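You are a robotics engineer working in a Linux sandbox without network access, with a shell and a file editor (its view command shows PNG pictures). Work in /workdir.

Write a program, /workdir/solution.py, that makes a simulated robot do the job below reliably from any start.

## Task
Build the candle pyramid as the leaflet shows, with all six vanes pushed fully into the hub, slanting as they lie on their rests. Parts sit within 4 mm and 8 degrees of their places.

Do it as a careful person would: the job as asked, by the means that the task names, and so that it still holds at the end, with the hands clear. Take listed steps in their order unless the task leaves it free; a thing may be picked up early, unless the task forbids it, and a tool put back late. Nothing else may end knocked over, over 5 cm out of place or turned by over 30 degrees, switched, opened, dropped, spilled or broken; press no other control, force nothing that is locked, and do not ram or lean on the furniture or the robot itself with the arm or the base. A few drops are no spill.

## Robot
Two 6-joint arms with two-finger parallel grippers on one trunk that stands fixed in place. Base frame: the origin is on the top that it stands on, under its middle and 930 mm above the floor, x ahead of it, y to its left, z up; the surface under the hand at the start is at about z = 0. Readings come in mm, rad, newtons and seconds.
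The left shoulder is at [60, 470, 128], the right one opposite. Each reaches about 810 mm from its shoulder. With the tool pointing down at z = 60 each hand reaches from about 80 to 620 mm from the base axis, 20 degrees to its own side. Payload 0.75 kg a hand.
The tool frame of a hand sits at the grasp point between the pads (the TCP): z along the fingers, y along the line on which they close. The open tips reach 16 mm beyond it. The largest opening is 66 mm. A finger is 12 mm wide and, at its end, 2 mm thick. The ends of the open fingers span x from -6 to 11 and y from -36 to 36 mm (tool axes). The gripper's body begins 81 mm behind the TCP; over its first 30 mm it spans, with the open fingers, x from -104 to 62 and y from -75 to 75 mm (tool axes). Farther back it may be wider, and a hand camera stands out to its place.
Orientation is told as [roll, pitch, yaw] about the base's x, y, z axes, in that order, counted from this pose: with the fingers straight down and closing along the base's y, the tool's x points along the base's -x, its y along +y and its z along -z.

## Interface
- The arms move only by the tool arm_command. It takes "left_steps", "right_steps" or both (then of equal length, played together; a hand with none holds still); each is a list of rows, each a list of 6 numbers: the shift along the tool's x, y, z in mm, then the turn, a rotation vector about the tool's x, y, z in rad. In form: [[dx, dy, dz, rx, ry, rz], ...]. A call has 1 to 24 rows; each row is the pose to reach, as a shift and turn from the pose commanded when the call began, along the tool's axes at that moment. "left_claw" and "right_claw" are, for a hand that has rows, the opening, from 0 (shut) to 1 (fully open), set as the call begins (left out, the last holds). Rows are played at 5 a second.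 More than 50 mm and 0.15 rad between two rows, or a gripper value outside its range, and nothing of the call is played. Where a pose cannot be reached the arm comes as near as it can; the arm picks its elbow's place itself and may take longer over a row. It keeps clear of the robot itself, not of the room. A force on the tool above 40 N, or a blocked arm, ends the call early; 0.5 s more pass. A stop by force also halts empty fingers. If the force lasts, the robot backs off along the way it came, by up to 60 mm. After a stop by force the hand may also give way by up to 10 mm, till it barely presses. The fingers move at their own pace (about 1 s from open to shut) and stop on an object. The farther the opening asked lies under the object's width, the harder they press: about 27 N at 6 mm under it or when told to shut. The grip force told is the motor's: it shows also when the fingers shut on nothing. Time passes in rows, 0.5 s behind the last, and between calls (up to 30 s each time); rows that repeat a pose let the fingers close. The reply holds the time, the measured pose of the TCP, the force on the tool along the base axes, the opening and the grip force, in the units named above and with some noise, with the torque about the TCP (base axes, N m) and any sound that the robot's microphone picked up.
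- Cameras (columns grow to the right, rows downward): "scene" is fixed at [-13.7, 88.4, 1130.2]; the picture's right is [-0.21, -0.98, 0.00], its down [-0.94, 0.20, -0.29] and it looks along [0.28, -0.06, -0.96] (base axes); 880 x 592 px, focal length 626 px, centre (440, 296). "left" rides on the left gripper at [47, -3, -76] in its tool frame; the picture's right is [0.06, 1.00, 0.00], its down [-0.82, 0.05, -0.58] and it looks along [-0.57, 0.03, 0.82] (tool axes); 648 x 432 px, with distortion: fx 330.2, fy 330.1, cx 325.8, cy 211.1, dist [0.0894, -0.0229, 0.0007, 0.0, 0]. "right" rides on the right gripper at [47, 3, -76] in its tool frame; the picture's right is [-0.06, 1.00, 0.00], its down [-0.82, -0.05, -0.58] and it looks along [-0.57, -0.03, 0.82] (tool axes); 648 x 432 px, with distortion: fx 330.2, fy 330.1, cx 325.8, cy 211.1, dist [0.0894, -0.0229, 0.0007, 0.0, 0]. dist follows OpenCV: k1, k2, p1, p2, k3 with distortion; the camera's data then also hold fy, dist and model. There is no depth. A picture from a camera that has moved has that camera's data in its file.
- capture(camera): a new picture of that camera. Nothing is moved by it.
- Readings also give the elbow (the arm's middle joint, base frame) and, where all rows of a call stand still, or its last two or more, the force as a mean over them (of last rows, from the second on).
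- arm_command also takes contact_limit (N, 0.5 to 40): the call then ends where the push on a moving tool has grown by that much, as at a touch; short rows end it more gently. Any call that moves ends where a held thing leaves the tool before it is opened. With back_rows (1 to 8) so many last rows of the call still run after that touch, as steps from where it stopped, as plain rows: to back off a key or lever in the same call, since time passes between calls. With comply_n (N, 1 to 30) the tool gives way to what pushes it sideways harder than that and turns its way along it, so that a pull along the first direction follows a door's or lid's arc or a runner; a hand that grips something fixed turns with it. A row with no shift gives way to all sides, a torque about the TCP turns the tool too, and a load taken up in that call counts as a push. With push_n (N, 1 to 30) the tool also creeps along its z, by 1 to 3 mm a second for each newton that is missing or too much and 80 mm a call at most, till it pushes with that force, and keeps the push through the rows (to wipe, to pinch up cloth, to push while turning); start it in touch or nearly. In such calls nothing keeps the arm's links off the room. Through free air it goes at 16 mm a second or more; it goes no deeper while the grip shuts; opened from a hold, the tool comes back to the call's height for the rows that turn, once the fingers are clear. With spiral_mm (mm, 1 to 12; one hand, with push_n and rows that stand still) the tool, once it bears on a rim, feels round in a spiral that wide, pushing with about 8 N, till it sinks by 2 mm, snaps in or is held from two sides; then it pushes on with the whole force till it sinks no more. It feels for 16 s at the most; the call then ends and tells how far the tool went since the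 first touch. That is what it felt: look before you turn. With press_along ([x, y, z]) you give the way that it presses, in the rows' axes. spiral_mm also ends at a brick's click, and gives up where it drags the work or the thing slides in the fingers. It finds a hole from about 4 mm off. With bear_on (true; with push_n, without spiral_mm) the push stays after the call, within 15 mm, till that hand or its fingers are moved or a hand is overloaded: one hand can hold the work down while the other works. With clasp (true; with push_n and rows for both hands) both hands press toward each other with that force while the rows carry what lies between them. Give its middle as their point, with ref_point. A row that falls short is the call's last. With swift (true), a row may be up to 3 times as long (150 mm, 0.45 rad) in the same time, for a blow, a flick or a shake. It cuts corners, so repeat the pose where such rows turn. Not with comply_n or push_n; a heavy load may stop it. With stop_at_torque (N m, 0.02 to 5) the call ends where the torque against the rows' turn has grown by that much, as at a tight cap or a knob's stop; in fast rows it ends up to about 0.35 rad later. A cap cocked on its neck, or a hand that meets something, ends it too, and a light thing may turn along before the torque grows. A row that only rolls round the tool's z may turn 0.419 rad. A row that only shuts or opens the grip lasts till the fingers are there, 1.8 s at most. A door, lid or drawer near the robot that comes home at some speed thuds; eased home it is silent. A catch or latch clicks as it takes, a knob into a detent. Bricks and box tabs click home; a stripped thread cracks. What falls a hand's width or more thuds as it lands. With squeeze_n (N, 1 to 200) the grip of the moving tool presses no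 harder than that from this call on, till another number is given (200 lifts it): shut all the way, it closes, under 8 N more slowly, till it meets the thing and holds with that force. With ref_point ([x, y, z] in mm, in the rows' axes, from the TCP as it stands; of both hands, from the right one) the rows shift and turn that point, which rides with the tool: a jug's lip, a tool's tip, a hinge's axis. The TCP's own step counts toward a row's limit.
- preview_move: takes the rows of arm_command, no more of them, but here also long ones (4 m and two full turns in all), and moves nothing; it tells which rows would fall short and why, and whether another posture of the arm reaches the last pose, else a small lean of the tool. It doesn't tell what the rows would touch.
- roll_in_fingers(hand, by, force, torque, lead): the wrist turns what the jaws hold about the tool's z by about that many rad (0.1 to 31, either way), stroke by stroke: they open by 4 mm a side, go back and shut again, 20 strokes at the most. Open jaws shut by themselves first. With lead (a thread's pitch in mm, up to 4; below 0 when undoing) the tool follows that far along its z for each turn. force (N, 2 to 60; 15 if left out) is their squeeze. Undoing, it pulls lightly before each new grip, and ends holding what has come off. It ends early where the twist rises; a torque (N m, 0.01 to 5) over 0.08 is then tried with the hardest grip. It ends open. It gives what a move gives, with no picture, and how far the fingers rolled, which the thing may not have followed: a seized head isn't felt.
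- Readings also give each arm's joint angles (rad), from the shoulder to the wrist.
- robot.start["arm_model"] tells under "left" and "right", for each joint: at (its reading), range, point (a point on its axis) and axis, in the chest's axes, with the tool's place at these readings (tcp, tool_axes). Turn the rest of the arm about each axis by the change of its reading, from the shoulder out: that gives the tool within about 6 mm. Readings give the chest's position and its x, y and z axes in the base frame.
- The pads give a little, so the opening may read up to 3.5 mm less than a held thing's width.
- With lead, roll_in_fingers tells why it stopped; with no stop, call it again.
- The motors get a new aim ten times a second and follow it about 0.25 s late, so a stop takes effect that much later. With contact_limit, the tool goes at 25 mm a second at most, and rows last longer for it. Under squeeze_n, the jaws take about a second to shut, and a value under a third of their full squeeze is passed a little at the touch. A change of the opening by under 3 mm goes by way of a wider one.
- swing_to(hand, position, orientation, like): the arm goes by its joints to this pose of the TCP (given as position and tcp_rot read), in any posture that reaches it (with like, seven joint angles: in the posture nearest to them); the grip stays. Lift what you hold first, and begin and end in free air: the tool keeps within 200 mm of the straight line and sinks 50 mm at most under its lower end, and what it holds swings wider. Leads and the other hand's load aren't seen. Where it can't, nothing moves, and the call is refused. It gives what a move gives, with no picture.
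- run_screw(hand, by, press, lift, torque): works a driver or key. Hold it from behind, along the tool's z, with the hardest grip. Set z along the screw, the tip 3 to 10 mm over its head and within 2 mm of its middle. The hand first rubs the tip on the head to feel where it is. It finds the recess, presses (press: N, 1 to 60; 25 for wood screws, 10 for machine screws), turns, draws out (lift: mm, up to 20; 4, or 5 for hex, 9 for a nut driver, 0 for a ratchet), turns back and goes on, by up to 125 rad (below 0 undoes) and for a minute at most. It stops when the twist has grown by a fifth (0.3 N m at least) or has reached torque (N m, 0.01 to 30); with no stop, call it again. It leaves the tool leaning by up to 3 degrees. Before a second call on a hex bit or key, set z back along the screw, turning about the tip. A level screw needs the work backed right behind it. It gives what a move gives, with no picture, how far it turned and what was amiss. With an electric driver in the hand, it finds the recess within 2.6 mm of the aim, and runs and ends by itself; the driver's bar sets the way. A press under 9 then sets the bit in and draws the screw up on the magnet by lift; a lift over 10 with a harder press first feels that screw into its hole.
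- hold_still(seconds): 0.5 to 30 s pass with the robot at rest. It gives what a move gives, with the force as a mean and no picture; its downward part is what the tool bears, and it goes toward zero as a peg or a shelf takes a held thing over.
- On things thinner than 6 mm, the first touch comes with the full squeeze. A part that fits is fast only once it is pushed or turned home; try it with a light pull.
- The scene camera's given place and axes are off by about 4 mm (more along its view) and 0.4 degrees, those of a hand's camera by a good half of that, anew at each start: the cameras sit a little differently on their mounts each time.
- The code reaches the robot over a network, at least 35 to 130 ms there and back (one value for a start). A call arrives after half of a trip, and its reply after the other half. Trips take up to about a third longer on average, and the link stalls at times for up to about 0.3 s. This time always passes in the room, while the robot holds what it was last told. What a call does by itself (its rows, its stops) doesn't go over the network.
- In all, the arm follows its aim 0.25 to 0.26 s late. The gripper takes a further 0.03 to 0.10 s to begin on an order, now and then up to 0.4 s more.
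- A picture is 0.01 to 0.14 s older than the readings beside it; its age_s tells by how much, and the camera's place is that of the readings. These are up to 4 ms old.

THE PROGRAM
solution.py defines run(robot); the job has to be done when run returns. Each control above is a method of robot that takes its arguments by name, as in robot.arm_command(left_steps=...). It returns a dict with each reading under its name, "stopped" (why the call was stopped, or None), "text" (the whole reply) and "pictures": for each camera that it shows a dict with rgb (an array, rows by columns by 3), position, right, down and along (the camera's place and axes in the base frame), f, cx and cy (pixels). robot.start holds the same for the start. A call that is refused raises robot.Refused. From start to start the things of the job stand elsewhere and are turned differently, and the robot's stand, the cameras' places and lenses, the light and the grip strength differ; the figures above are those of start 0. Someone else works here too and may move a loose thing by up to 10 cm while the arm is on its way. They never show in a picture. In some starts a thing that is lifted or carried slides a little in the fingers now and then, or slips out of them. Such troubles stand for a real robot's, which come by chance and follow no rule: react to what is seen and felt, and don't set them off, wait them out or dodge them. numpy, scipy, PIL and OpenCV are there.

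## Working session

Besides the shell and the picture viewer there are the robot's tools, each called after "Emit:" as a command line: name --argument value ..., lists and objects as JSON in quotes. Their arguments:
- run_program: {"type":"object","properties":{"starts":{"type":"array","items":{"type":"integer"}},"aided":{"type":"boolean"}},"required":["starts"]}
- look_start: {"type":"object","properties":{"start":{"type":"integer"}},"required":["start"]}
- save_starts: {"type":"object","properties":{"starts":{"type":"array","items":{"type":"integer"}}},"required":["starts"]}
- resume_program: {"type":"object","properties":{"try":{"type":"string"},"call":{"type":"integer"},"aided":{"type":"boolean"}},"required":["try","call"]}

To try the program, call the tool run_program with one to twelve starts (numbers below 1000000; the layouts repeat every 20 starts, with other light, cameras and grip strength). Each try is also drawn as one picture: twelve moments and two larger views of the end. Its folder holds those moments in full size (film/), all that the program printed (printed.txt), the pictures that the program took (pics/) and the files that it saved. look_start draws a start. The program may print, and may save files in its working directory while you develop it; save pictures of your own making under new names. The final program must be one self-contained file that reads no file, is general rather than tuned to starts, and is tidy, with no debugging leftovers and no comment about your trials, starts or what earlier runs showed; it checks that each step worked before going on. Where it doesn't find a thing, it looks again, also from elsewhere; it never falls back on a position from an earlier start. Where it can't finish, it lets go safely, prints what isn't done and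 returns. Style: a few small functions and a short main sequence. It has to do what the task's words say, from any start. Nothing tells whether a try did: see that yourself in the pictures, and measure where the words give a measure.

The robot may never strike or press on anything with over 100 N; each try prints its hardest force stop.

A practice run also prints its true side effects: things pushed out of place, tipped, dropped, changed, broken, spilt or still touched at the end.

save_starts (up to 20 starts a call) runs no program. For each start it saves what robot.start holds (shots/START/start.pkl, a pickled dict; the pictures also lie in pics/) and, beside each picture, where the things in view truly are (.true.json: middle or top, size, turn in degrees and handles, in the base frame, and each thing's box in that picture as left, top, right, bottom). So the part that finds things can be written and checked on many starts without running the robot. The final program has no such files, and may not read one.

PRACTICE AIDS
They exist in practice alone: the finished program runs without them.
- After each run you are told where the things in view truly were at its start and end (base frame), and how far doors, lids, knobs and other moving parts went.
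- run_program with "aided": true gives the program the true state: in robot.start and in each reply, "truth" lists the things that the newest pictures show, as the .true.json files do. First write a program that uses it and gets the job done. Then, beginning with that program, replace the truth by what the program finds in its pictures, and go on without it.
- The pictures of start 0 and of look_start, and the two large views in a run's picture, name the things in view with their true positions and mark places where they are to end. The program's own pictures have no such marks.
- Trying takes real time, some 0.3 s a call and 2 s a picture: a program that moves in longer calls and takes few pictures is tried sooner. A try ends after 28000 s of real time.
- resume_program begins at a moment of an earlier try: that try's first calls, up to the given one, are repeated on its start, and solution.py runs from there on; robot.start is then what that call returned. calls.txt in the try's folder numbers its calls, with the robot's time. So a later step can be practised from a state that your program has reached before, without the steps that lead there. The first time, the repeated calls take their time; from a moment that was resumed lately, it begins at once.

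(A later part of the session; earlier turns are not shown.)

```bash
cd /workdir; cat src/c_model.py dev/debug.py dev/fake.py dev/tools.py dev/mk.sh dev/ev.sh dev/state.py
```

```text
# ---------------------------------------------------------------- the kit (origin: the table under the base's middle)

MAT_TOP, BASE_TOP, BEARING_TOP = 12.0, 32.0, 36.0
MAT_X, MAT_Y = (-150, 215), (-375, 375)
PILLAR_LENGTH, PILLAR_PEG = 132.0, 11.0
SHAFT_LENGTH, DISC_TOP = 157.0, 23.4
SINGER_PEG, CROSS_THICKNESS = 9.0, 12.0
HUB_FLAT, SOCKET_HEIGHT, SOCKET_DEPTH = 22.0, 11.0, 13.8
SHAFT_FOOT, PILLAR_FOOT, CROSS_FOOT, HUB_FOOT = 24.4, 21.0, 142.0, 166.0
PILLAR_HOLES = [85 * level(rad(a)) for a in (-45, 45, -135, 135)]
SINGER_HOLES = [38 * level(rad(a)) + DISC_TOP * Z for a in (0, 120, 240)]
PILLAR_RACK = [pose([x, 345, 15]) for x in (-90, -30, 30, 90)]
VANE_RESTS = [pose([x, y, 30], rot(-np.pi / 2 * Z)) for y in (-130, -262) for x in (40, -30, -100)]
CROSS_REST = pose([112, 215, MAT_TOP], rot(np.pi / 4 * Z))


def room_shape():
    """The table, and the space that the leaflet, the wall and the carton take up."""
    s = Shape().box('table', (-360, 480), (-900, 900), (-40, 0), edges=False)
    s.block('unknown', [(x, y, z) for x, z in ((250, 0), (375, 290), (430, 290), (430, 0)) for y in (-275, 225)])
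    s.box('unknown', (430, 500), (-900, 900), (0, 900), edges=False)
    return s.box('unknown', (-400, 430), (-900, -598), (0, 215), edges=False)


def lamp_shape():
    return Shape().box('unknown', (-270, 430), (262, 570), (535, 850), edges=False)


def mat_shape():
    s = Shape().box('mat', MAT_X, MAT_Y, (0, MAT_TOP - 1))
    s.box('mat', np.add(MAT_X, (1.5, -1.5)), np.add(MAT_Y, (1.5, -1.5)), (0, MAT_TOP), edges=False)
    return s.box('paper', (-146.2, -132), (-65.2, 65.2), (MAT_TOP, MAT_TOP + 0.1))


def racks_shape():
    s = Shape().box('pine', (-110, 110), (330, 360), (MAT_TOP, 26))
    s.box('pine', (-100, -40), (175, 235), (MAT_TOP, 28)).hole(-70, 205, 28, 3.2, 'knot')
    s.box('pine', (115, 145), (-270, -110), (MAT_TOP, 24))
    for y in (-130, -190, -250):
        s.hole(130, y, 24, 4.4, 'knot')
    for rest in VANE_RESTS:
        T = shifted(rest, -rest[2, 3] * Z)
        s.box('pine', (2.5, 12), (-8, 8), (MAT_TOP, 26), T)
        for ys in ((-8, -5), (5, 8)):
            s.box('pine', (2.5, 12), ys, (26, 28), T)
        s.box('pine', (85.5, 95), (-23, -19.2), (MAT_TOP, 23.3), T)
        s.box('pine', (85.5, 95), (3.5, 11.9), (MAT_TOP, 33), T)
    return s


def base_shape():
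    s = Shape().lathe('walnut', [(105, MAT_TOP), (105, BASE_TOP)])
    s.lathe('brass', [(16, BASE_TOP), (16, BEARING_TOP)]).hole(0, 0, BEARING_TOP, 3.1)
    for k, hole in enumerate(PILLAR_HOLES):
        ring = 88 * level(k * np.pi / 2)
        s.lathe('brass', [(10, BASE_TOP), (10, 41)], pose(ring)).hole(*ring[:2], 41, 6.8)
        s.hole(*hole[:2], BASE_TOP, 6.1)
    return s


def turntable_shape():
    s = Shape().lathe('green', [(56, 11.8), (56, DISC_TOP)]).lathe('steel', [(1, 0), (3, 3), (3, 11.8)])
    s.lathe('steel', [(3, DISC_TOP), (3, SHAFT_LENGTH - 2.2), (0.6, SHAFT_LENGTH)])
    for hole in SINGER_HOLES:
        s.hole(*hole, 4.2)
    return s


def singer_shape():
    s = Shape().lathe('pine', [(2.8, 0), (4, 1.2), (4, SINGER_PEG)])
    s.lathe('red', [(9.9, SINGER_PEG), (10, 27.2), (9.3, 33.2), (4.5, 41.4)])
    s.lathe('pine', [(4.5, 41.4), (6.4, 42.2), (7.2, 45.7), (6, 51)])
    return s.lathe('black', [(9.5, 51), (9.7, 52.2), (5.9, 52.2), (5.9, 59.9)])


def pillar_shape():
    half = [(4.2, 0), (6, 2), (6, PILLAR_PEG), (10, PILLAR_PEG), (10, 21), (7.2, 26.2), (10.2, 32), (10.2, 35),
            (7.2, 41.1), (10, 44.9)]
    return Shape().lathe('pine', half + [(r, PILLAR_LENGTH - z) for r, z in half[::-1]])


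def cross_shape():
    s = Shape()
    bar = [(100, 7), (94, 13), (-94, 13), (-100, 7), (-100, -7), (-94, -13), (94, -13), (100, -7)]
    for k in range(2):
        s.prism('walnut', bar, 0, CROSS_THICKNESS, turn(k * np.pi / 2 * Z))
    for k in range(4):
        s.hole(*85 * level(k * np.pi / 2)[:2], CROSS_THICKNESS, 6.3)
    s.hole(0, 0, CROSS_THICKNESS, 3.5)
    return s


def hub_shape():
    corners = [HUB_FLAT / np.cos(np.pi / 6) * level(rad(a))[:2] for a in range(30, 360, 60)]
    s = Shape().prism('red', corners, 0, 22).lathe('red', [(7.7, 22), (7.7, 37.3), (5, 40)])
    for k in range(6):
        s.box('socket', (SOCKET_HEIGHT - 4.1, SOCKET_HEIGHT + 4.1), (-4.3, 4.3), (HUB_FLAT - 0.02, HUB_FLAT + 0.02),
              turn(k * np.pi / 3 * Z) @ turn(-np.pi / 2 * Y))
    return s


def vane_shape():
    blade = [(36, -9), (98, -20), (110, -13), (110, 13), (98, 20), (36, 9)]
    return Shape().box('pine', (0, 42), (-4, 4), (-3.8, 3.8)).prism('pine', blade, -1.1, 1.1, turn(rad(30) * X))


def rotor_shape():
    """The space that the vanes sweep."""
    return Shape().lathe('unknown', [(120, HUB_FOOT - 8), (120, HUB_FOOT + 24)])


# ---------------------------------------------------------------- the robot's body

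def stand_shape():
    s = Shape().lathe('unknown', [(48, 0), (48, 100)])
    s.lathe('unknown', [(24, 100), (24, 500)], turn(-0.2 * Y))
    for y in (-470, 470):
        s.lathe('robot', [(105, 0), (105, 15), (65, 15), (65, 130)], pose([60, y, 0]))
    return s


def finger_shape(side):
    """A finger, from its inner face; only the edges that show sharply are given."""
    c = np.array([(8.2, 0, 16), (-1.85, 0, 16), (8.2, 1.5, 16), (-1.85, 1.5, 16),
                  (22.5, 7, -55), (-27.3, 7, -55), (22.5, 32.6, -55), (-27.3, 32.6, -55)]) * [1, side, 1]
    s = Shape().block('robot', c)
    for a, b in ((0, 1), (1, 5), (2, 6)):
        s.line(c[a], c[b])
    s.corners = np.vstack([c[:4] + (c[4:] - c[:4]) * share for share in np.linspace(0, 1, 18)])
    s.lathe('robot', [(9.6, 7), (9.6, 30)], pose([15.5, 0, -47]) @ turn(-side * np.pi / 2 * X), edges=False)
    return s.box('robot', (-27, 23), (7 * side, 30 * side), (-68, -55), edges=False)


def gripper_shape():
    s = Shape().box('robot', (-27, 22), (-75, 75), (-105, -68)).box('robot', (22, 62), (-13, 13), (-98, -66))
    s.box('robot', (-107, -55), (-27, 27), (-147, -99)).box('robot', (-55, 25), (-24, 24), (-150, -105))
    return s.box('robot', (-32, 34), (-31, 31), (-215, -150))


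def link_shape():
    return Shape().box('robot', (-28, 28), (-32, 32), (-25, 325))

# ---- development hooks
LOG=dict(follow=[],calls=[]); NLOOK=[0]; NCALL=[0]; NOW=[0.]
def fmt(T): return '%s tilt%.1f yaw%.1f'%(T[:3,3].round(1),angle_between(T[:3,2],Z),deg(heading(T[:3,0])))
def desc(T): return 'az%.0f lean%.0f %s'%(deg(heading(T[:3,2])),angle_between(T[:3,2],-Z),'up' if T[2,0]>0 else 'dn')
class Spy:
    def __init__(s,r): s.r=r; s.start=r.start; s.Refused=r.Refused
    def __getattr__(s,n):
        def f(**k):
            NCALL[0]+=1
            r=getattr(s.r,n)(**k)
            if r.get('time'): NOW[0]=r['time']
            extra=[l for l in r['text'].split('\n') if l and not l.startswith(('time','left_','right_','chest','stops so far')) and 'joints allow a turn' not in l] if n!='capture' else []
            if r.get('stopped') or extra: print('  ! call',NCALL[0],n,r.get('stopped'),extra)
            return r
        return f
_look=look
def look(bench,arms,doubts=None,earlier=()):
    t=time.process_time(); before=[a.tool() for a in arms]; P0={p:p.T.copy() for p in doubts or {}}
    NLOOK[0]+=1; pickle.dump(dict(state=get_state(bench),call=NCALL[0],arms=[a.name for a in arms],doubts=[(bench.parts.index(p),r) for p,r in (doubts or {}).items()]),open('K%03d.pkl'%NLOOK[0],'wb'))
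    fit=_look(bench,arms,doubts,earlier)
    s=' look%d c%d t%.0f'%(NLOOK[0],NCALL[0],NOW[0])
    for a,T in zip(arms,before):
        o=offset(T,a.tool()); s+=' %s %.1fmm %.2fd'%(a.name[0],norm(o[:3]),deg(norm(o[3:])))
    s+=' marks %.2f/%d'%fit.support(*bench.landmarks())
    for p,T in P0.items():
        o=offset(T,p.T); s+=' | %s %.2f/%d d%.1f,%.1f %s'%(p.kind.name,*fit.support(p),norm(o[:3]),deg(norm(o[3:])),fmt(p.world()))
    print(s+' cpu%.1f'%(time.process_time()-t))
    ims=[draw(e) for e in fit.edges[:len(arms)]]
    cv2.imwrite('L%03d.jpg'%NLOOK[0],np.hstack(ims)[...,::-1],[1,90])
    return fit
_peek=peek; LAST=['']
def peek(bench,doubts):
    P0={p:p.world() for p in doubts}
    NLOOK[0]+=1; pickle.dump(dict(state=get_state(bench),call=NCALL[0],arms=['left','right'],doubts=[(bench.parts.index(p),r) for p,r in doubts.items()]),open('K%03d.pkl'%NLOOK[0],'wb'))
    fit=_peek(bench,doubts)
    LAST[0]=' peek%d c%d t%.0f'%(NLOOK[0],NCALL[0],NOW[0])+''.join(' | %s %.2f/%d d%.1f,%.1f'%(p.kind.name,*fit.support(p),norm(offset(T,p.world())[:3]),deg(norm(offset(T,p.world())[3:]))) for p,T in P0.items())
    cv2.imwrite('L%03d.jpg'%NLOOK[0],np.hstack([draw(e) for e in fit.edges])[...,::-1],[1,90])
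    return fit
_dc=Insertion.depth_check
def _depth_check(self):
    sf=self.place.shortfall; got=[]
    self.place.shortfall=lambda k,p:(got.append((sf(k,p),offset(self.place.poses[k],p.world()))),got[-1][0])[1]
    r=_dc(self); del self.place.shortfall
    print(LAST[0],'=> short %.1f aside %.1f'%got[0][0][:2],'rot',deg(got[0][1][3:]).round(1),'' if r<99 else 'REJECTED'); return r
Insertion.depth_check=_depth_check
_judge=judge
def judge(part,place):
    k=int(np.argmin([s[1]+.2*s[2] for s in [place.shortfall(k,part) for k in range(len(place.seats))]])); r=_judge(part,place)
    print(' judged',part.kind.name,r,'short %.1f aside %.1f turned %.1f'%place.shortfall(k,part)); return r
_swing=VaneInsertion.swing
def _sw(self,a): print('   swing %.0f'%deg(a)); _swing(self,a)
VaneInsertion.swing=_sw
_ri=Insertion.run_in
def _run_in(self,d):
    _ri(self,d); print('   run_in',d,'miss',(self.part.world()[:3,3]-self.place.lead(self.seat,d)[:3,3]).round(1))
Insertion.run_in=_run_in
_fh=find_holes
def find_holes(bench,views):
    y=deg(heading(bench.turntable.T[:3,0])); r=_fh(bench,views); y1=deg(heading(bench.turntable.T[:3,0]))
    if not r or abs(y1-y)>1: print('   holes',r,'%.1f -> %.1f'%(y,y1))
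    return r
_follow=Arm.follow
def follow(self,path,*a,**k):
    q0=self.q; r=_follow(self,path,*a,**k)
    LOG['follow'].append((self.name,NOW[0],q0,np.array(path),self.aim,self.q,self.way.copy(),0,self.force,self.held.kind.name if self.held else None))
    return r
Arm.follow=follow
_bg=best_grasp; QUIET=[0]
def best_grasp(bench,part,place,arms):
    t=time.process_time(); c,arm,g=_bg(bench,part,place,arms)
    if not QUIET[0]: print(' grasp',part.kind.name,arm.name,fmt(part.world()),None if g is None else desc(part.world()@g),'cost %.1f cpu%.1f'%(c,time.process_time()-t))
    return c,arm,g
_stg=staging
def staging(*a):
    QUIET[0]=1; t=time.process_time(); r=_stg(*a); QUIET[0]=0; print(' staging',r and len(r.seats),'cpu%.1f'%(time.process_time()-t)); return r
_grip=Arm.grip
def grip(self,w,**k):
    _grip(self,w,**k)
    if w==0: print('  gripped',self.width)
Arm.grip=grip
_id=identify
def identify(bench,views,part):
    t=time.process_time(); r=_id(bench,views,part); print(' identify',part.kind.name,r,fmt(part.T),'cpu%.1f'%(time.process_time()-t)); return r
def save_state(bench,tag):
    pickle.dump(get_state(bench),open('S%04d.pkl'%NCALL[0],'wb')); print('== state',tag,'call',NCALL[0],'t%.0f'%NOW[0])
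def load_state(bench,f):
    set_state(bench,pickle.load(open(f,'rb'))); NCALL[0]=int(f[-8:-4])
_fp=fit_part
def fit_part(bench,part):
    save_state(bench,'before %s %d'%(part.kind.name,bench.parts.index(part))); return _fp(bench,part)
_run=run
def run(robot):
    try:
        robot=Spy(robot)
        if not RESUME: return _run(robot)
        robot.start=dict(robot.start,pictures=pickle.load(open('/workdir/shots/0/start.pkl','rb'))['pictures'])
        if 'left_position' not in robot.start: robot.start.update({k:v for k,v in robot.hold_still(seconds=.5).items() if k!='pictures'})
        bench=Bench(robot); load_state(bench,'/workdir/runs/'+RESUME); resumed(bench)
    finally: pickle.dump(LOG,open('log.pkl','wb'))
def resumed(bench):
    try: build(bench)
    except Failed as e: print('Stopped:',e)
    finish(bench)
_route=route
def route(bench,arm,goal):
    t=time.process_time(); r=_route(bench,arm,goal); t=time.process_time()-t
    if t>1.5: print('  route cpu%.1f'%t)
    if r is None:
        print('no route',arm.name,deg(arm.q),deg(goal),[gap_at(bench,arm,q,20) for q in (arm.q,goal)])
    return r
"Dry run on a kinematic stand-in with pictures ray-cast from the model (catches coding slips)."
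import sys,os
src=open('/workdir/solution.py').read(); exec(compile(src,'solution.py','exec'))
os.makedirs('/tmp/fake'+sys.argv[1],exist_ok=True)
s=int(sys.argv[1]); st=pickle.load(open(f'/workdir/shots/{s}/start.pkl','rb'))
class Fake:
    class Refused(Exception): pass
    def __init__(f):
        f.start=st; f.b=b=Bench(f); b.stand.T=pose(-np.r_[BC[s],0]); f.t=0
        tr={}
        for c in ('scene','left','right'):
            for t in json.load(open(f'/workdir/shots/{s}/pics/000_{c}.true.json'))['things']: tr[t['name'],tuple(t['centre'])]=t
        for name,ps in (('green turntable',[b.turntable]),('vane hub',[b.hub]),('carol singer',b.singers)):
            for p,t in zip(ps,[t for t in tr.values() if t['name']==name]):
                R=rot(rad(t['yaw'])*Z)@rot(rad(t['tilt'])*Y); p.T=pose(np.array(t['centre'])-np.r_[BC[s],0]-R@(sum(p.kind.shape.bounds)/2),R); p.found=True
        f.cmd={a.name:a.tool_reading(st) for a in b.arms}
        for a in b.arms: a.show()
    def reply(f):
        r=dict(stopped=None,text='',time=f.t)
        for a in f.b.arms:
            T=a.shoulder@links(a.q)[2]; n=a.name
            r.update({n+'_position':T[:3,3],n+'_tcp_rot':Rotation.from_matrix(T[:3,:3]@POINTING_DOWN).as_euler('xyz'),n+'_gripper_width':a.width,n+'_wrist_force':np.zeros(3),n+'_moment':np.zeros(3),n+'_gripper_force':0})
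        return r
    def goto(f,a,T):
        q=joints(inv(a.shoulder)@T); sg,fr=sag_and_friction(a.q); sg,fr=sag_and_friction(q+sg); a.q=np.clip(a.q,q+sg-fr,q+sg+fr); a.show()
    def swing_to(f,hand,position,orientation):
        f.cmd[hand]=pose(position,Rotation.from_euler('xyz',orientation).as_matrix()@POINTING_DOWN); f.goto(getattr(f.b,hand),f.cmd[hand]); f.t+=1.2; return f.reply()
    def hold_still(f,seconds): f.t+=seconds; return f.reply()
    def arm_command(f,**k):
        for a in f.b.arms:
            rows=k.get(a.name+'_steps')
            if not rows: continue
            T0=last=f.cmd[a.name]; assert len(rows)<=24; f.t+=.6+.2*len(rows)
            if a.name+'_claw' in k:
                w=k[a.name+'_claw']*66; f.t+=.6
                if a.held and w>a.width:
                    p=a.held; p.ride(None); a.held=None
                    if norm(p.T[:2,3])<90 and p.kind is not VANE: p.T[2,3]=dict(turntable=24.4,singer=38.8,pillar=21,cross=142,hub=166)[p.kind.name]
                    if p.kind is VANE: p.ride(f.b.hub)
                if w==0:
                    p=min([p for p in f.b.parts if p.found],key=lambda p:p.shape.gap(apply(inv(p.world())@a.hand.T,PAD)[None],50)); w=p.kind.width-1.5; a.held=p; p.ride(a.hand)
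                a.width=w; a.show()
            for r in rows:
                T=T0@step(np.array(r)); o=offset(last,T); assert norm(o[:3])<=50 and norm(o[3:])<=.15,o; last=T; f.goto(a,T); f.touch(a)
            f.cmd[a.name]=T
        return f.reply()
    def touch(f,a):
        p=a.held
        if not p: return
        W=p.world()
        if p.kind is VANE:
            h=f.b.hub; r=np.hypot(*W[:2,3])
            if r<21 and abs(W[2,3]-177)<5:
                h.T=turn(wrap(heading(W[:3,0])-heading(h.T[:3,0]),np.pi/3)*Z)@h.T
                if r<8.2: p.T=p.T@pose((8.2-r)*X)
        elif np.hypot(*W[:2,3])<90:
            z=dict(turntable=24.4,singer=38.8,pillar=21,cross=142,hub=166)[p.kind.name]
            if W[2,3]<z and W[2,2]>.9: p.T=p.T@pose((z-W[2,3])*Z)
    def capture(f,camera):
        p=dict(st['pictures'][camera])
        if camera!='scene':
            a=getattr(f.b,camera); T=a.shoulder@links(a.q)[2]@a.nominal_camera
            p.update(position=T[:3,3],right=T[:3,0],down=T[:3,1],along=T[:3,2])
        v=View(p,camera_pose(p),f.b.stand,f.b.bodies()); w,h=v.size
        px=np.mgrid[0:h:2,0:w:2].reshape(2,-1).T[:,::-1]+.5
        out=[v.expect(c) for c in np.array_split(px,8)]
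        col=np.vstack([shade(o[1],o[2]) for o in out]).reshape(h//2,w//2,3)
        p['rgb']=cv2.resize(np.clip(col,0,255).astype('u1'),(w,h)); return dict(pictures={camera:p},text='')
os.chdir('/tmp/fake'+sys.argv[1]); run(Fake())
import pickle,time,json,glob,os
np.set_printoptions(precision=2,suppress=True,linewidth=170)
BC={s:c for c,ss in {(360,-60):(0,7,18),(310,-10):(1,19),(310,40):(2,3,4,5,8,11,12,16,17),(360,-10):(6,9,10,13),(310,-60):(14,15)}.items() for s in ss}
def draw(e,scale=1,crop=None):
    im=e.view.rgb.astype('u1'); x0=y0=0
    if crop: x0,y0,x1,y1=crop; im=im[y0:y1,x0:x1]
    im=cv2.resize(im,None,fx=scale,fy=scale,interpolation=cv2.INTER_CUBIC)
    px=e.view.project(e.points()); good=(e.weight>.15)&(abs(e.misses())<1.1) if hasattr(e,'found') else np.ones(len(px),bool)
    for p,g_ in zip(px,good):
        q=(p-[x0,y0]+.5)*scale-.5
        if abs(q).max()<1e4: cv2.circle(im,(int(q[0]*16),int(q[1]*16)),14,(0,255,0) if g_ else (0,80,255),-1,cv2.LINE_AA,4)
    return im
def sheet(ims,out,cols=3):
    h=max(i.shape[0] for i in ims); w=max(i.shape[1] for i in ims)
    W=np.zeros((h*((len(ims)+cols-1)//cols),w*cols,3),'u1')
    for k,i in enumerate(ims): W[k//cols*h:k//cols*h+i.shape[0],k%cols*w:k%cols*w+i.shape[1]]=i
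    cv2.imwrite(out,W[...,::-1])
def read_pose(r,h): return pose(r[h+'_position'],Rotation.from_euler('xyz',r[h+'_tcp_rot']).as_matrix()@POINTING_DOWN)
#!/bin/sh
# mk.sh [resume-state] [extra file]: solution.py with development hooks
cd /workdir; (cat src/[a-y]_*.py dev/tools.py dev/state.py; echo "RESUME='$1'"; cat dev/debug.py $2) > solution.py; python3 -m py_compile solution.py
#!/bin/sh
# ev.sh RUN : one line per part, with setbacks and notes
python3 - "$@" <<'P'
import sys,re
for run in sys.argv[1:]:
    print('####',run); out=''; last=None
    for l in open(f'/workdir/runs/{run}/printed.txt'):
        l=l.strip(); m=re.match(r'== state before (\w+) (\d+) call (\d+) t(\d+)',l)
        if m: out+='\n%s%s c%s t%s:'%(m[1][:3],m[2],m[3],m[4])
        elif l.startswith('grasp'): w=l.split(); out+=' '+w[2][0]+('NONE' if 'None' in l else '/'.join(re.findall(r'az\S+|lean\S+| up | dn ',l)).replace(' ',''))
        elif l.startswith('gripped'): out+=' g'+l.split()[1]
        elif l.startswith('peek'): out+=' '+re.search(r'short (\S+)',l)[1]+('!' if 'REJ' in l else '')
        elif l.startswith('run_in -'): out+=' >'
        elif l.startswith('judged'): w=l.split(); out+=' [%s %s %s %s]'%(w[2][0],w[4],w[6],w[8])
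        elif l.startswith('!'): out+=' !'+re.sub(r"arm_command (None )?|call |out of reach, approached as far as the arm can: row \d+ |\(1 is at the shoulder\)",'',l[2:])[:75]
        elif l.startswith(('Setback','Stopped','Not in','The pyr','While','swing','staging','holes')): out+=' <'+l.replace('Setback: ','')[:50]+'>'
        elif l.startswith('identify') and 'False' in l: out+=' idF'
    seen=None
    for l in out.split('\n'):
        if l!=seen: print(l[:int(__import__('os').environ.get('W',420))])
        seen=l
P
def get_state(bench):
    idx=lambda p: None if p is None else 'base' if p is bench.base else ('hand' if p in [a.hand for a in bench.arms] else bench.parts.index(p))
    return dict(base=bench.base.T,stand=bench.stand.T,scene=bench.scene_error,parts=[dict({k:v for k,v in p.__dict__.items() if k not in ('shape','kind','parent')},parent=idx(p.parent)) for p in bench.parts],
      arms=[dict({k:getattr(a,k) for k in 'error covariance nominal_camera aim way q width'.split()},cam=a.camera.T,held=idx(a.held)) for a in bench.arms])
def set_state(bench,st):
    bench.base.T=st.get('base',pose()); bench.stand.T=st['stand']; bench.scene_error=st['scene']
    for p,x in zip(bench.parts,st['parts']):
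        p.__dict__.update(x); p.parent=bench.parts[x['parent']] if isinstance(x['parent'],int) else bench.base if x['parent']=='base' else None
    for a,d in zip(bench.arms,st['arms']):
        d=dict(d); a.camera.T=d.pop('cam'); h=d.pop('held'); a.__dict__.update(d); a.show()
        if h is not None: a.held=bench.parts[h]; a.held.parent=a.hand
```

```bash
cd /workdir; cat src/b_shape.py src/d_fit.py
```

```text
# ---------------------------------------------------------------- shapes

COLOURS = dict(table=(182, 160, 143), mat=(125, 133, 124), walnut=(122, 89, 73), pine=(240, 212, 162),
               brass=(190, 145, 62), red=(188, 46, 41), black=(45, 45, 48), green=(88, 148, 104),
               paper=(240, 238, 235), steel=(120, 120, 118), hole=(38, 26, 22), knot=(120, 95, 60),
               socket=(95, 16, 18), robot=(48, 48, 50), unknown=(170, 165, 160))
MATERIAL = {name: i for i, name in enumerate(COLOURS)}
RGB = np.array(list(COLOURS.values()), float)
EDGE_STEP = 1.003
MAX_FACES = 12


class Shape:
    """Cone sections and convex blocks, with points along their edges."""

    def __init__(self):
        self.cones = np.zeros((0, 11))      # foot, axis, height, two radii, material, outlined
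        self.planes = np.zeros((0, MAX_FACES, 4))
        self.balls = np.zeros((0, 5))       # ball round each block, material
        self.edges = np.zeros((0, 6))       # point, direction
        self.corners = np.zeros((0, 3))

    def line(self, a, b):
        a, b = np.array(a, float), np.array(b, float)
        n = max(int(norm(b - a) / EDGE_STEP), 1)
        points = a + np.outer((np.arange(n) + 0.5) / n, b - a)
        self.edges = np.vstack([self.edges, np.c_[points, np.tile(unit(b - a), (n, 1))]])

    def circle(self, T, r, z):
        n = max(int(2 * np.pi * r / EDGE_STEP), 16)
        a = np.arange(n) * 2 * np.pi / n
        points = apply(T, np.c_[r * np.cos(a), r * np.sin(a), np.full(n, z)])
        self.edges = np.vstack([self.edges, np.c_[points, np.c_[-np.sin(a), np.cos(a), 0 * a] @ T[:3, :3].T]])

    def lathe(self, material, profile, T=np.eye(4), edges=True):
        """A turned piece from (radius, height) pairs that rise along T's z."""
        for (r0, z0), (r1, z1) in zip(profile, profile[1:]):
            if z1 > z0:
                row = [*apply(T, [0, 0, z0]), *T[:3, 2], z1 - z0, r0, r1, MATERIAL[material], edges]
                self.cones = np.vstack([self.cones, row])
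        for r, z in profile if edges else ():
            self.circle(T, r, z)
        return self

    def hole(self, x, y, z, r, material='hole'):
        self.lathe(material, [(r, z - 0.02), (r, z + 0.02)], pose([x, y, 0]), edges=False)
        self.circle(pose([x, y, 0]), r, z + 0.02)

    def block(self, material, corners):
        corners = np.array(corners, float)
        faces = ConvexHull(corners).equations
        faces = faces[np.unique(faces.round(4) + 0.0, axis=0, return_index=True)[1]]
        middle = (corners.min(0) + corners.max(0)) / 2
        self.planes = np.vstack([self.planes, [np.resize(faces, (MAX_FACES, 4))]])
        radius = np.linalg.norm(corners - middle, axis=1).max()
        self.balls = np.vstack([self.balls, [*middle, radius, MATERIAL[material]]])
        self.corners = np.vstack([self.corners, corners])
        return self

    def prism(self, material, outline, z0, z1, T=np.eye(4), edges=True):
        low, high = (apply(T, [(x, y, z) for x, y in outline]) for z in (z0, z1))
        for i in range(len(outline)) if edges else ():
            self.line(high[i - 1], high[i])
            if z1 - z0 > 0.5:
                self.line(low[i - 1], low[i])
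                self.line(low[i], high[i])
        return self.block(material, np.vstack([low, high]))

    def box(self, material, xs, ys, zs, T=np.eye(4), edges=True):
        outline = [(xs[0], ys[0]), (xs[1], ys[0]), (xs[1], ys[1]), (xs[0], ys[1])]
        return self.prism(material, outline, *zs, T, edges)

    def outline(self, eye):
        """Edge points, with those where the turned pieces are seen to end from this eye."""
        c = self.cones[self.cones[:, 10] > 0]
        foot, axis, height, r0, r1 = c[:, :3], c[:, 3:6], c[:, 6], c[:, 7], c[:, 8]
        rise = np.sum((eye - foot) * axis, 1)
        out = eye - foot - rise[:, None] * axis
        cos = (r0 + (r1 - r0) / height * rise) / np.maximum(np.linalg.norm(out, axis=1), 1e-6)
        counts = np.where(abs(cos) < 0.98, np.maximum(height / EDGE_STEP, 1), 0).astype(int)
        i = np.repeat(np.arange(len(c)), counts)
        s = ((np.arange(len(i)) - (np.cumsum(counts) - counts)[i] + 0.5) / counts[i])[:, None]
        parts = [self.edges]
        for side in (-1, 1):
            way = cos[i, None] * unit(out[i]) + side * np.sqrt(1 - cos[i, None] ** 2) * np.cross(axis[i], unit(out[i]))
            run = axis[i] * height[i, None] + way * (r1 - r0)[i, None]
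            parts.append(np.c_[foot[i] + way * r0[i, None] + s * run, unit(run)])
        return np.vstack(parts)

    def skin(self):
        """Points spread over the shape's edges and flanks."""
        flanks = [self.outline(1e4 * eye)[len(self.edges):, :3] for eye in (X, Y)]
        return np.vstack([self.corners, np.vstack([self.edges[:, :3], *flanks])[::5]])

    def bounds(self):
        return self.skin.min(0) - 2, self.skin.max(0) + 2

    def gap(self, points, limit):
        """How far the nearest of the points lies outside the shape, up to the limit."""
        points = points[np.all((points > self.bounds[0] - limit) & (points < self.bounds[1] + limit), 1)]
        if len(points) and len(self.cones):
            c, d = self.cones, points[:, None] - self.cones[:, :3]
            h = np.einsum('nck,ck->nc', d, c[:, 3:6])
            radius = c[:, 7] + (c[:, 8] - c[:, 7]) * np.clip(h / c[:, 6], 0, 1)
            out, past = np.sqrt(abs(np.sum(d * d, 2) - h * h)) - radius, abs(h - c[:, 6] / 2) - c[:, 6] / 2
            limit = min(limit, np.where(np.minimum(out, past) > 0, np.hypot(out, past), np.maximum(out, past)).min())
        if len(points) and len(self.planes):
            near = np.linalg.norm(self.balls[:, :3] - points.mean(0), axis=1) - self.balls[:, 3]
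            planes = self.planes[near < limit + norm(np.ptp(points, axis=0))]
            limit = min(limit, (planes[..., :3] @ points.T + planes[..., 3:]).max(1).min(initial=limit))
        return limit


class Frame:
    """A pose, perhaps riding on another one, and the shape that it carries."""

    def __init__(self, T, shape=None, parent=None):
        self.T, self.shape, self.parent = T, shape, parent

    def world(self):
        return self.T if self.parent is None else self.parent.world() @ self.T

    def chain(self):
        return [self] + (self.parent.chain() if self.parent else [])


def clearance(these, those, limit=25.0):
    """The least gap between two groups of bodies, up to the limit."""
    placed = [[(b.shape, b.world()) for b in group] for group in (these, those)]
    balls = [np.array([[*apply(T, sum(s.bounds) / 2), norm(s.bounds[1] - s.bounds[0]) / 2] for s, T in group])
             for group in placed]
    apart = np.linalg.norm(balls[0][:, None, :3] - balls[1][:, :3], axis=2) - balls[0][:, 3:] - balls[1][:, 3]
    for i, j in zip(*np.nonzero(apart < limit)):
        (a, A), (b, B) = placed[0][i], placed[1][j]
        D = inv(B) @ A
        limit = a.gap(apply(inv(D), b.skin), b.gap(apply(D, a.skin), limit))
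        if limit <= 0:
            break
    return limit


def pairs_near(rays, centres, radii):
    """The rays from the origin that pass through each ball."""
    along = rays.astype('f4') @ centres.T.astype('f4')
    need = np.sum(centres ** 2, 1) - radii ** 2 - 1
    return np.nonzero(along > np.where(need > 0, np.sqrt(abs(need)), -1e9).astype('f4'))


def hit_cones(rays, cones):
    i, j = pairs_near(rays, cones[:, :3] + cones[:, 3:6] * cones[:, 6:7] / 2,
                      np.hypot(cones[:, 6] / 2, cones[:, 7:9].max(1)))
    d, c = rays[i], cones[j]
    o, axis, height, r0, r1 = -c[:, :3], c[:, 3:6], c[:, 6], c[:, 7], c[:, 8]
    oz, dz, k = np.sum(o * axis, 1), np.sum(d * axis, 1) + 1e-12, (r1 - r0) / height
    o, d = o - oz[:, None] * axis, d - dz[:, None] * axis
    a, b = np.sum(d * d, 1) - (k * dz) ** 2 + 1e-12, np.sum(o * d, 1) - (r0 + k * oz) * k * dz
    disc = b * b - a * (np.sum(o * o, 1) - (r0 + k * oz) ** 2)
    side = (-b - np.sqrt(abs(disc))) / a
    side[(disc < 0) | (abs(oz + side * dz - height / 2) > height / 2) | (side < 0)] = np.inf
    cap = (np.where(dz < 0, height, 0) - oz) / dz
    cap[(np.linalg.norm(o + cap[:, None] * d, axis=1) > np.where(dz < 0, r1, r0)) | (cap < 0)] = np.inf
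    t = np.minimum(side, cap)
    flank = unit(unit(o + np.minimum(t, 1e5)[:, None] * d) - k[:, None] * axis)
    return i, j, t, np.where((cap < side)[:, None], -np.sign(dz)[:, None] * axis, flank)


def hit_blocks(rays, planes, balls):
    i, j = pairs_near(rays, balls[:, :3], balls[:, 3])
    slope = np.einsum('nfk,nk->nf', planes[j, :, :3], rays[i]) + 1e-12
    t = -planes[j, :, 3] / slope
    enter = np.where(slope < 0, t, -np.inf)
    face, near = enter.argmax(1), enter.max(1)
    near[(near > np.where(slope > 0, t, np.inf).min(1)) | (near < 0)] = np.inf
    return i, j, near, planes[j, face, :3]


def cast(bodies, eye, rays):
    """Distance, material, surface normal and body number of what each ray meets first."""
    cones, planes, balls = [], [], []
    for number, body in enumerate(bodies):
        T, s = shifted(body.world(), -eye), body.shape
        c, b = s.cones, s.balls
        cones.append(np.c_[apply(T, c[:, :3]), c[:, 3:6] @ T[:3, :3].T, c[:, 6:10], np.full(len(c), number)])
        planes.append(s.planes @ inv(T))
        balls.append(np.c_[apply(T, b[:, :3]), b[:, 3:], np.full(len(b), number)])
    cones, planes, balls = np.vstack(cones), np.vstack(planes), np.vstack(balls)
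    depth, normal = np.full(len(rays), 1e5), np.tile(Z, (len(rays), 1))
    labels = np.tile([MATERIAL['unknown'], -1], (len(rays), 1))
    for (i, j, t, n), solids in ((hit_cones(rays, cones), cones), (hit_blocks(rays, planes, balls), balls)):
        np.minimum.at(depth, i, t)
        first = t <= depth[i]
        normal[i[first]], labels[i[first]] = n[first], solids[j[first], -2:]
    return depth, labels[:, 0], normal, labels[:, 1]


# ---------------------------------------------------------------- fitting shapes to pictures

def camera_pose(picture):
    u, _, vt = np.linalg.svd(np.column_stack([picture['right'], picture['down'], picture['along']]))
    return pose(picture['position'], u @ vt)


class View(Frame):
    """A picture, the pose of its camera and the bodies that may show in it."""

    def __init__(self, picture, T, parent=None, bodies=()):
        super().__init__(T, None, parent)
        self.bodies = list(bodies)
        self.rgb = np.asarray(picture['rgb'], 'f4')
        self.tint = tint(self.rgb)
        self.size = np.array(self.rgb.shape[1::-1])
        self.f = np.array([picture['f'], picture.get('fy', picture['f'])])
        self.centre = np.array([picture['cx'], picture['cy']]) - 0.5
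        self.dist = np.array(picture.get('dist', np.zeros(5)), float)

    def project(self, points):
        p = apply(inv(self.world()), points)
        xy = p[..., :2] / np.maximum(p[..., 2:], 1e-3)
        k1, k2, p1, p2, k3 = self.dist
        x, y = xy[..., 0], xy[..., 1]
        r2 = np.minimum(x * x + y * y, 2.0)
        skew = np.stack([2 * p1 * x * y + p2 * (r2 + 2 * x * x), p1 * (r2 + 2 * y * y) + 2 * p2 * x * y], -1)
        bent = xy * (1 + r2 * (k1 + r2 * (k2 + r2 * k3)))[..., None] + np.clip(skew, -0.01, 0.01)
        return bent * self.f + self.centre

    def rays(self, pixels):
        flat = ((np.reshape(pixels, (-1, 1, 2)) - self.centre) / self.f).astype(float)
        xy = cv2.undistortPoints(flat, np.eye(3), self.dist)[:, 0]
        return unit(np.c_[xy, np.ones(len(xy))]) @ self.world()[:3, :3].T

    def eye(self):
        return self.world()[:3, 3]

    def on_level(self, pixels, z):
        rays = self.rays(pixels)
        return self.eye() + rays * ((z - self.eye()[2]) / np.minimum(rays[:, 2:], -1e-3))

    def inside(self, pixels, margin=3):
        return np.all((pixels > margin) & (pixels < self.size - 1 - margin), -1)

    def freeze(self, moving):
        """Keep the camera and the moving bodies where they stand now."""
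        self.T, self.parent = self.world(), None
        self.bodies = [Frame(b.world(), b.shape) if b in moving else b for b in self.bodies]

    def expect(self, pixels, bodies=None):
        return cast(self.bodies if bodies is None else bodies, self.eye(), self.rays(pixels))

    def materials(self):
        """The likeliest material of each pixel, with the light's colour taken from the mat and the table."""
        grid = np.mgrid[8:self.size[0]:16, 8:self.size[1]:16].reshape(2, -1).T
        material = self.expect(grid)[1]
        ground = np.isin(material, [MATERIAL['mat'], MATERIAL['table']])
        light = np.median(np.vstack([self.rgb[grid[:, 1], grid[:, 0]][ground] / RGB[material[ground]], [1, 1, 1]]), 0)
        entries = [(MATERIAL[name], RGB[MATERIAL[name]] * dim + glare) for name, dims, glares in PALETTE
                   for dim in np.geomspace(*dims, 7) for glare in glares]
        palette = tint(np.minimum(np.array([rgb for _, rgb in entries]) * light, 255))
        seen = tint(cv2.GaussianBlur(self.rgb, (0, 0), 0.7))
        nearest = (seen @ (2 * palette.T) - np.sum(palette ** 2, 1)).argmax(2)
        return np.array([m for m, _ in entries])[nearest]


PALETTE = [('table', (0.4, 1.3), [0]), ('mat', (0.52, 1.35), [0]), ('walnut', (0.45, 1.25), [0]),
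           ('pine', (0.45, 1.2), [0]), ('brass', (0.4, 1.1), [0]), ('red', (0.35, 1.25), [0, 25]),
           ('black', (0.3, 1.4), [0]), ('green', (0.5, 1.1), [0, 35, 70]), ('paper', (0.7, 1.1), [0])]


def tint(rgb):
    """Colours in a space where brightness counts for less than hue."""
    log = np.log(rgb + 20).astype('f4')
    return log - 0.65 * log.mean(-1, keepdims=True)


def lookup(image, pixels):
    return cv2.remap(image, pixels[..., 0].astype('f4'), pixels[..., 1].astype('f4'), cv2.INTER_LINEAR,
                     borderMode=cv2.BORDER_REPLICATE)


def shade(material, normal):
    return RGB[material] * (0.68 + 0.32 * np.maximum(normal[:, 2:], -0.1))


class Edges:
    """The edge points that a view should show, with the change of colour across each."""

    def __init__(self, view, subjects, wanted=None, spacing=5.0):
        self.view, eye = view, view.eye()
        self.subjects = [b for b in view.bodies if b in subjects]
        rows = []
        for number, body in enumerate(self.subjects):
            e = body.shape.outline(apply(inv(body.world()), eye))
            T = body.world()
            p = apply(T, e[:, :3])
            a, b = view.project(p), view.project(p + 0.1 * e[:, 3:] @ T[:3, :3].T)
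            gap = np.linalg.norm(b - a, axis=1) * 10 * EDGE_STEP
            share = gap / (spacing * 0.4 if wanted and body in wanted else spacing)
            keep = view.inside(a) & (np.arange(len(e)) * 0.618034 % 1 < share)
            rows.append(np.c_[np.full(len(e), number), e[:, :3], p, a, unit(b - a)[:, ::-1] * [1, -1]][keep])
        rows = np.vstack(rows + [np.zeros((0, 11))])
        if len(rows):
            distance = np.linalg.norm(rows[:, 4:7] - eye, axis=1)
            rows = rows[cast(view.bodies, eye, unit(rows[:, 4:7] - eye))[0] > distance - 0.4]
        change = np.zeros((len(rows), 3))
        if len(rows):
            pixels = rows[:, 7:9] + np.array([-2.4, -0.7, 0.7, 2.4])[:, None, None] * rows[:, 9:11]
            _, material, normal, _ = cast(view.bodies, eye, view.rays(pixels))
            colour, material = tint(shade(material, normal)).reshape(4, -1, 3), material.reshape(4, -1)
            change = colour[2] - colour[1]
            size = np.linalg.norm(change, axis=1)
            clutter = np.linalg.norm(colour[1] - colour[0], axis=1) + np.linalg.norm(colour[3] - colour[2], axis=1)
            keep = (size > np.where(material[1] == material[2], 0.19, 0.13)) & (clutter < np.maximum(0.9 * size, 0.2))
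            rows, change = rows[keep], change[keep]
        self.owner, self.local, self.normal = rows[:, 0].astype(int), rows[:, 1:4], rows[:, 9:11]
        self.change = unit(change)

    def of(self, body):
        return self.owner == (self.subjects.index(body) if body in self.subjects else -1)

    def points(self):
        T = np.array([b.world() for b in self.subjects] + [np.eye(4)])[self.owner]
        return np.einsum('nij,nj->ni', T[:, :3, :3], self.local) + T[:, :3, 3]

    def motion(self, frames):
        """The points' pixels, and how these move with each frame's six freedoms."""
        p = self.points()
        pixels = self.view.project(p)
        slope = np.stack([self.view.project(p + 0.01 * d) - pixels for d in np.eye(3)], -1) * 100
        J = np.zeros((len(p), 2, 6 * len(frames)))
        for k, frame in enumerate(frames):
            rides = np.array([frame in b.chain() for b in self.subjects] + [False])[self.owner]
            sign = rides.astype(float) - (frame in self.view.chain())
            if sign.any():
                T = frame.world()
                along = slope @ T[:3, :3] * sign[:, None, None]
                J[:, :, 6 * k:6 * k + 6] = np.concatenate([along, np.cross(apply(inv(T), p)[:, None], along)], 2)
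        return pixels, J

    def search(self, reach):
        """Find each point's edge along its normal, to a part of a pixel."""
        pixels = self.view.project(self.points())
        self.found, self.weight = pixels, np.zeros(len(pixels))
        if not len(pixels):
            return
        s = np.arange(-2 * reach - 4, 2 * reach + 5) / 2
        line = pixels[:, None] + s[:, None] * self.normal[:, None]
        aside = self.normal[:, None, ::-1] * [1, -1]
        rgb = sum(lookup(self.view.rgb, line + k * aside) for k in (-0.8, 0, 0.8)) / 3
        jump = tint(rgb[:, 6:]) - tint(rgb[:, :-6])
        strength = np.einsum('nsk,nk->ns', jump, self.change)
        strength *= np.clip((abs(strength) / (np.linalg.norm(jump, axis=2) + 1e-6) - 0.2) / 0.5, 0, 1)
        s = s[3:-3]
        slope = np.linalg.norm(rgb[:, 5:-1] - rgb[:, 1:-5], axis=2)
        peak = (slope[:, 1:-1] >= slope[:, :-2]) & (slope[:, 1:-1] > slope[:, 2:])
        merit = peak * np.sqrt(np.maximum(strength[:, 1:-1], 0)) * (1 - 0.5 * (s[1:-1] / reach) ** 2)
        k, n = merit.argmax(1) + 1, np.arange(len(pixels))
        a, b, c = slope[n, k - 1], slope[n, k], slope[n, k + 1]
        shift = s[k] + 0.25 * np.clip((a - c) / np.minimum(a - 2 * b + c, -1e-6), -1, 1)
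        self.found = pixels + shift[:, None] * self.normal
        self.weight = np.clip((strength[n, k] - 0.035) / 0.09, 0, 1) * (merit.max(1) > 0)

    def misses(self):
        return np.sum((self.found - self.view.project(self.points())) * self.normal, 1)


def spread(shift, tilt, pivot=(0, 0, 0)):
    """The root of a pose's covariance, from mm and from degrees about a pivot."""
    root = np.diag(np.r_[np.broadcast_to(shift, 3), rad(np.broadcast_to(tilt, 3))] + 1e-6)
    root[:3, 3:] = np.cross(pivot, root[3:, 3:]).T
    return root


class Fit:
    """Moves the free frames, each within its spread, till the subjects' edges lie on those in the views."""

    def __init__(self, views, subjects, free):
        self.views, self.subjects, self.frames = views, subjects, list(free)
        self.prior = [f.T.copy() for f in self.frames]
        self.root = np.zeros((6 * len(free),) * 2)
        for k, f in enumerate(self.frames):
            self.root[6 * k:6 * k + 6, 6 * k:6 * k + 6] = free[f]
        self.x = np.zeros(len(self.root))

    def set(self, x):
        self.x = x
        for f, T, v in zip(self.frames, self.prior, (self.root @ x).reshape(-1, 6)):
            f.T = T @ step(v)

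    def sample(self, spacing=5.0):
        self.edges = [Edges(v, self.subjects, self.frames, spacing) for v in self.views]

    def sweep(self, width=2.5, budget=5000):
        """Try a grid over the freedoms that move the edges most; returns the grid's step in pixels."""
        self.sample(9.0)
        sets = [(e, *e.motion(self.frames)) for e in self.edges if len(e.owner)]
        if not sets:
            return 0
        A = np.vstack([J.reshape(-1, len(self.x)) for _, _, J in sets]) @ self.root
        size, modes = np.linalg.eigh(A.T @ A / (len(A) / 2))
        size, pitch = np.sqrt(np.maximum(size, 1e-12)), 2.0
        while np.prod(2 * np.floor(width * size / pitch) + 1) > budget:
            pitch *= 1.1
        ticks = [np.arange(-n, n + 1) * pitch / s for s, n in zip(size, np.floor(width * size / pitch))]
        grid = np.array(list(itertools.product(*ticks))) @ modes.T
        score, count = np.zeros(len(grid)), 0
        for e, pixels, J in sets:
            soft = cv2.GaussianBlur(e.view.tint, (0, 0), pitch * 0.5)
            slopes = np.dstack([np.gradient(soft, axis=1), np.gradient(soft, axis=0)]).reshape(-1, 6) * (pitch + 1)
            want = (e.normal[:, :, None] * e.change[:, None]).reshape(-1, 6).astype('f4')
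            for i in range(0, len(pixels), 1 + len(pixels) // 400):
                at = np.clip(pixels[i] + 0.5 + grid @ (J[i] @ self.root).T, 0, e.view.size - 1).astype(int)
                g = slopes[at[:, 1] * e.view.size[0] + at[:, 0]]
                power = np.sum(g * g, 1)
                score += np.maximum(g @ want[i], 0) ** 2 / (power + 0.004)
                count += 1
        self.set(self.x + grid[np.argmax(score / count - 0.004 * np.sum((grid + self.x) ** 2, 1))])
        return pitch

    def solve(self, softness):
        for _ in range(4):
            H, g = np.eye(len(self.x)), -self.x
            for e in self.edges:
                pixels, J = e.motion(self.frames)
                A = np.einsum('nk,nkj->nj', e.normal, J) @ self.root
                miss = np.sum((e.found - pixels) * e.normal, 1)
                w = e.weight / (1 + (miss / softness) ** 2) ** 2 / max(softness, 1.0) ** 2
                H, g = H + A.T @ (A * w[:, None]), g + A.T @ (w * miss)
            self.set(self.x + np.linalg.solve(H, g))
        self.covariance = self.root @ np.linalg.inv(H) @ self.root.T

    def refine(self, reaches=(8, 5, 3, 2)):
        self.x = np.linalg.solve(self.root, np.concatenate([offset(T, f.T) for T, f in zip(self.prior, self.frames)]))
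        for reach in reaches:
            self.sample()
            for _ in range(2):
                for e in self.edges:
                    e.search(reach)
                self.solve(reach * 0.5)
        return self

    def support(self, *bodies):
        """The share and the number of the bodies' edge points that the pictures bear out."""
        good = np.concatenate([((e.weight > 0.15) & (abs(e.misses()) < 1.1))[e.of(b)]
                               for e in self.edges for b in bodies])
        return good.sum() / max(len(good), 1), int(good.sum())

    def doubt(self, frame):
        k = 6 * self.frames.index(frame)
        return self.covariance[k:k + 6, k:k + 6]
```

```bash
cd /workdir; ls runs | tail -12; W=330 dev/ev.sh 016_start36 016_start22
```

```text
012_start16
012_start17
013_start16
013_start17
014_start16
015_start16
016_start20
016_start22
016_start23
016_start27
016_start30
016_start36
#### 016_start36

tur0 c35 t50: raz36/lean25/dn g5.1 > 12.1 > 5.4 0.3 [T -0.0 0.3 0.4]
sin2 c73 t100: raz-15/lean34/dn g18.2 > 6.3 0.3 [T 0.3 0.4 0.6]
sin3 c105 t138: raz150/lean36/dn g18.6 > 8.2! > 9.4! > 9.4! > 9.3! > 9.5 <the singer does not go into its hole>
sin3 c169 t213: > 9.1 > 9.2 > 9.3! > 9.1 > 9.4! <the singer does not go into its hole>
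sin3 c219 t261: > 9.3! > 9.6! > 9.6! > 9.5! > 9.2 <the singer does not go into its hole>
sin3 c269 t308: > 9.1 > 9.3! > 9.3 > 9.5! > 9.3 <the singer does not go into its hole>
sin3 c319 t356: > 9.5! > 9.3! > 9.3! > 9.2 > 9.3 <the singer does not go into its hole>
sin3 c369 t403: > 9.3! > 9.5! > 9.1! > 9.3! > 9.0! <the singer does not go into its hole>
sin3 c419 t450: > 9.3! > 9.4! > 9.1 > 9.2! > 9.3 <the singer does not go into its hole>
sin3 c469 t498: > 9.3 > 9.1 > 7.1 0.4 [T 0.3 0.5 1.2]
sin4 c507 t534: raz-105/lean35/dn g18.7 > 7.2 0.2 [T 0.3 0.7 1.4] [T 0.3 0.4 0.7] [T 0.2 0.4 1.2] [T 0.3 0.7 1.4]
pil5 c545 t586: laz-165/lean25/dn g18.1 > 11.1 > 10.5 > 8.1 0.3 [T 0.1 0.6 0.3]
pil6 c590 t638: laz90/lean15/dn <the pillar is not as it was seen>
pil7 c592 t646: laz-90/lean25/dn g18.5 > 9.7 > 9.5 8.9 0.5 [T 0.3 0.2 0.3]
pil8 c633 t693: laz75/lean35/dn g18.1 > 7.0 0.1 [T 0.1 0.3 0.2]
pil6 c661 t734: laz67/lean35/up <the pillar is not as it was seen>
pil6 c666 t747: idF laz15/lean15/up <staging 16 cpu69.1> laz-163/lean0/up g18.2 laz-16/lean54/up g18.1 > 9.5 1.8 0.4 [T 0.4 0.4 0.1] [T 0.1 0.3 0.3] [T 0.3 0.2 0.1] [T 0.2 0.2 0.3] [T 0.1 0.4 0.1]
cro9 c725 t854: laz-135/lean35/dn g25.1 > 39.7 > 35.4 26.1 19.1 10.9 1.1 0.3 [T 0.2 0.8 0.2]
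hub1 c775 t907: raz-92/lean24/dn g14.2 > 10.7 1.6 0.3 [T 0.3 0.3 0.8]
van10 c808 t953: raz90/lean25/dn g6.7 <no way to put the vane in>
van10 c815 t964: <no way to put the vane in>
van10 c815 t964: <no way to put the vane in> <Stopped: the vane step could not be finished> <Not in place: 6 x vane>
#### 016_start22

tur0 c35 t51: laz57/lean35/dn g4.8 > 8.1 0.3 [T 0.1 0.3 0.5]
sin4 c66 t103: raz101/lean15/up g18.7 > 4.3 0.5! > 5.4 0.4! > 6.7 0.7! > 6.7! > 8.8 <the singer does not go into its hole>
sin4 c137 t188: > 3.4 0.7! > 4.4 1.7! > 5.8 0.5! > 6.0 1.0! > 5.8 1.5! <the singer does not go into its hole>
sin4 c202 t255: > 5.2! > 5.2 0.6 [T 0.3 0.1 1.7]
sin2 c231 t287: raz-166/lean35/dn g18.8 > 9.6! > 7.4 0.7 [T 0.1 0.5 2.8]
sin3 c273 t348: raz-46/lean36/dn g18.6 > 9.2 > 8.5 > 6.5 0.4 [T 0.3 0.9 0.8] [T 0.2 0.4 2.8] [T 0.2 0.6 0.9] [T 0.3 0.1 1.8]
pil5 c327 t417: laz-165/lean25/dn g18.4 > 9.3 2.0 0.2 [T 0.1 0.5 0.1]
pil6 c357 t456: laz90/lean15/dn <the pillar is not as it was seen>
pil7 c359 t464: laz-90/lean25/dn g18.4 > 8.2 0.7 [T 0.4 0.4 0.2]
pil8 c387 t501: laz75/lean35/dn g18.5 > 8.1 0.2 [T 0.1 0.3 0.2]
pil6 c415 t541: laz61/lean30/up !418 stopped in row 24 (left hand): the force on the tool passed its limit a <the left arm was stopped: stopped in row 24 (left >
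pil6 c419 t555: laz61/lean30/up !421 stopped in row 3 (left hand): the force on the tool passed its limit at <the left arm was stopped: stopped in row 3 (left h>
pil6 c422 t560: laz61/lean30/up !424 stopped in row 2 (left hand): the force on the tool passed its limit at <the left arm was stopped: stopped in row 2 (left h>
pil6 c425 t565: laz61/lean30/up !427 stopped in row 2 (left hand): the force on the tool passed its limit at <the left arm was stopped: stopped in row 2 (left h>
pil6 c428 t570: laz61/lean30/up !430 stopped in row 2 (left hand): the force on the tool passed its limit at <the left arm was stopped: stopped in row 2 (left h>
pil6 c431 t574: laz61/lean30/up !433 stopped in row 2 (left hand): the force on the tool passed its limit at <the left arm was stopped: stopped in row 2 (left h>
pil6 c434 t579: laz61/lean30/up !436 stopped in row 2 (left hand): the force on the tool passed its limit at <the left arm was stopped: stopped in row 2 (left h>
pil6 c437 t584: laz61/lean30/up !439 stopped in row 2 (left hand): the force on the tool passed its limit at <the left arm was stopped: stopped in row 2 (left h>
pil6 c440 t588: laz61/lean30/up !442 stopped in row 2 (left hand): the force on the tool passed its limit at <the left arm was stopped: stopped in row 2 (left h>
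pil6 c443 t593: laz61/lean30/up !445 stopped in row 2 (left hand): the force on the tool passed its limit at <the left arm was stopped: stopped in row 2 (left h> <Stopped: the pillar step could not be finished> <Not in place: 1 x hub, 1 x pillar, 1 x cross, 6 x >
```

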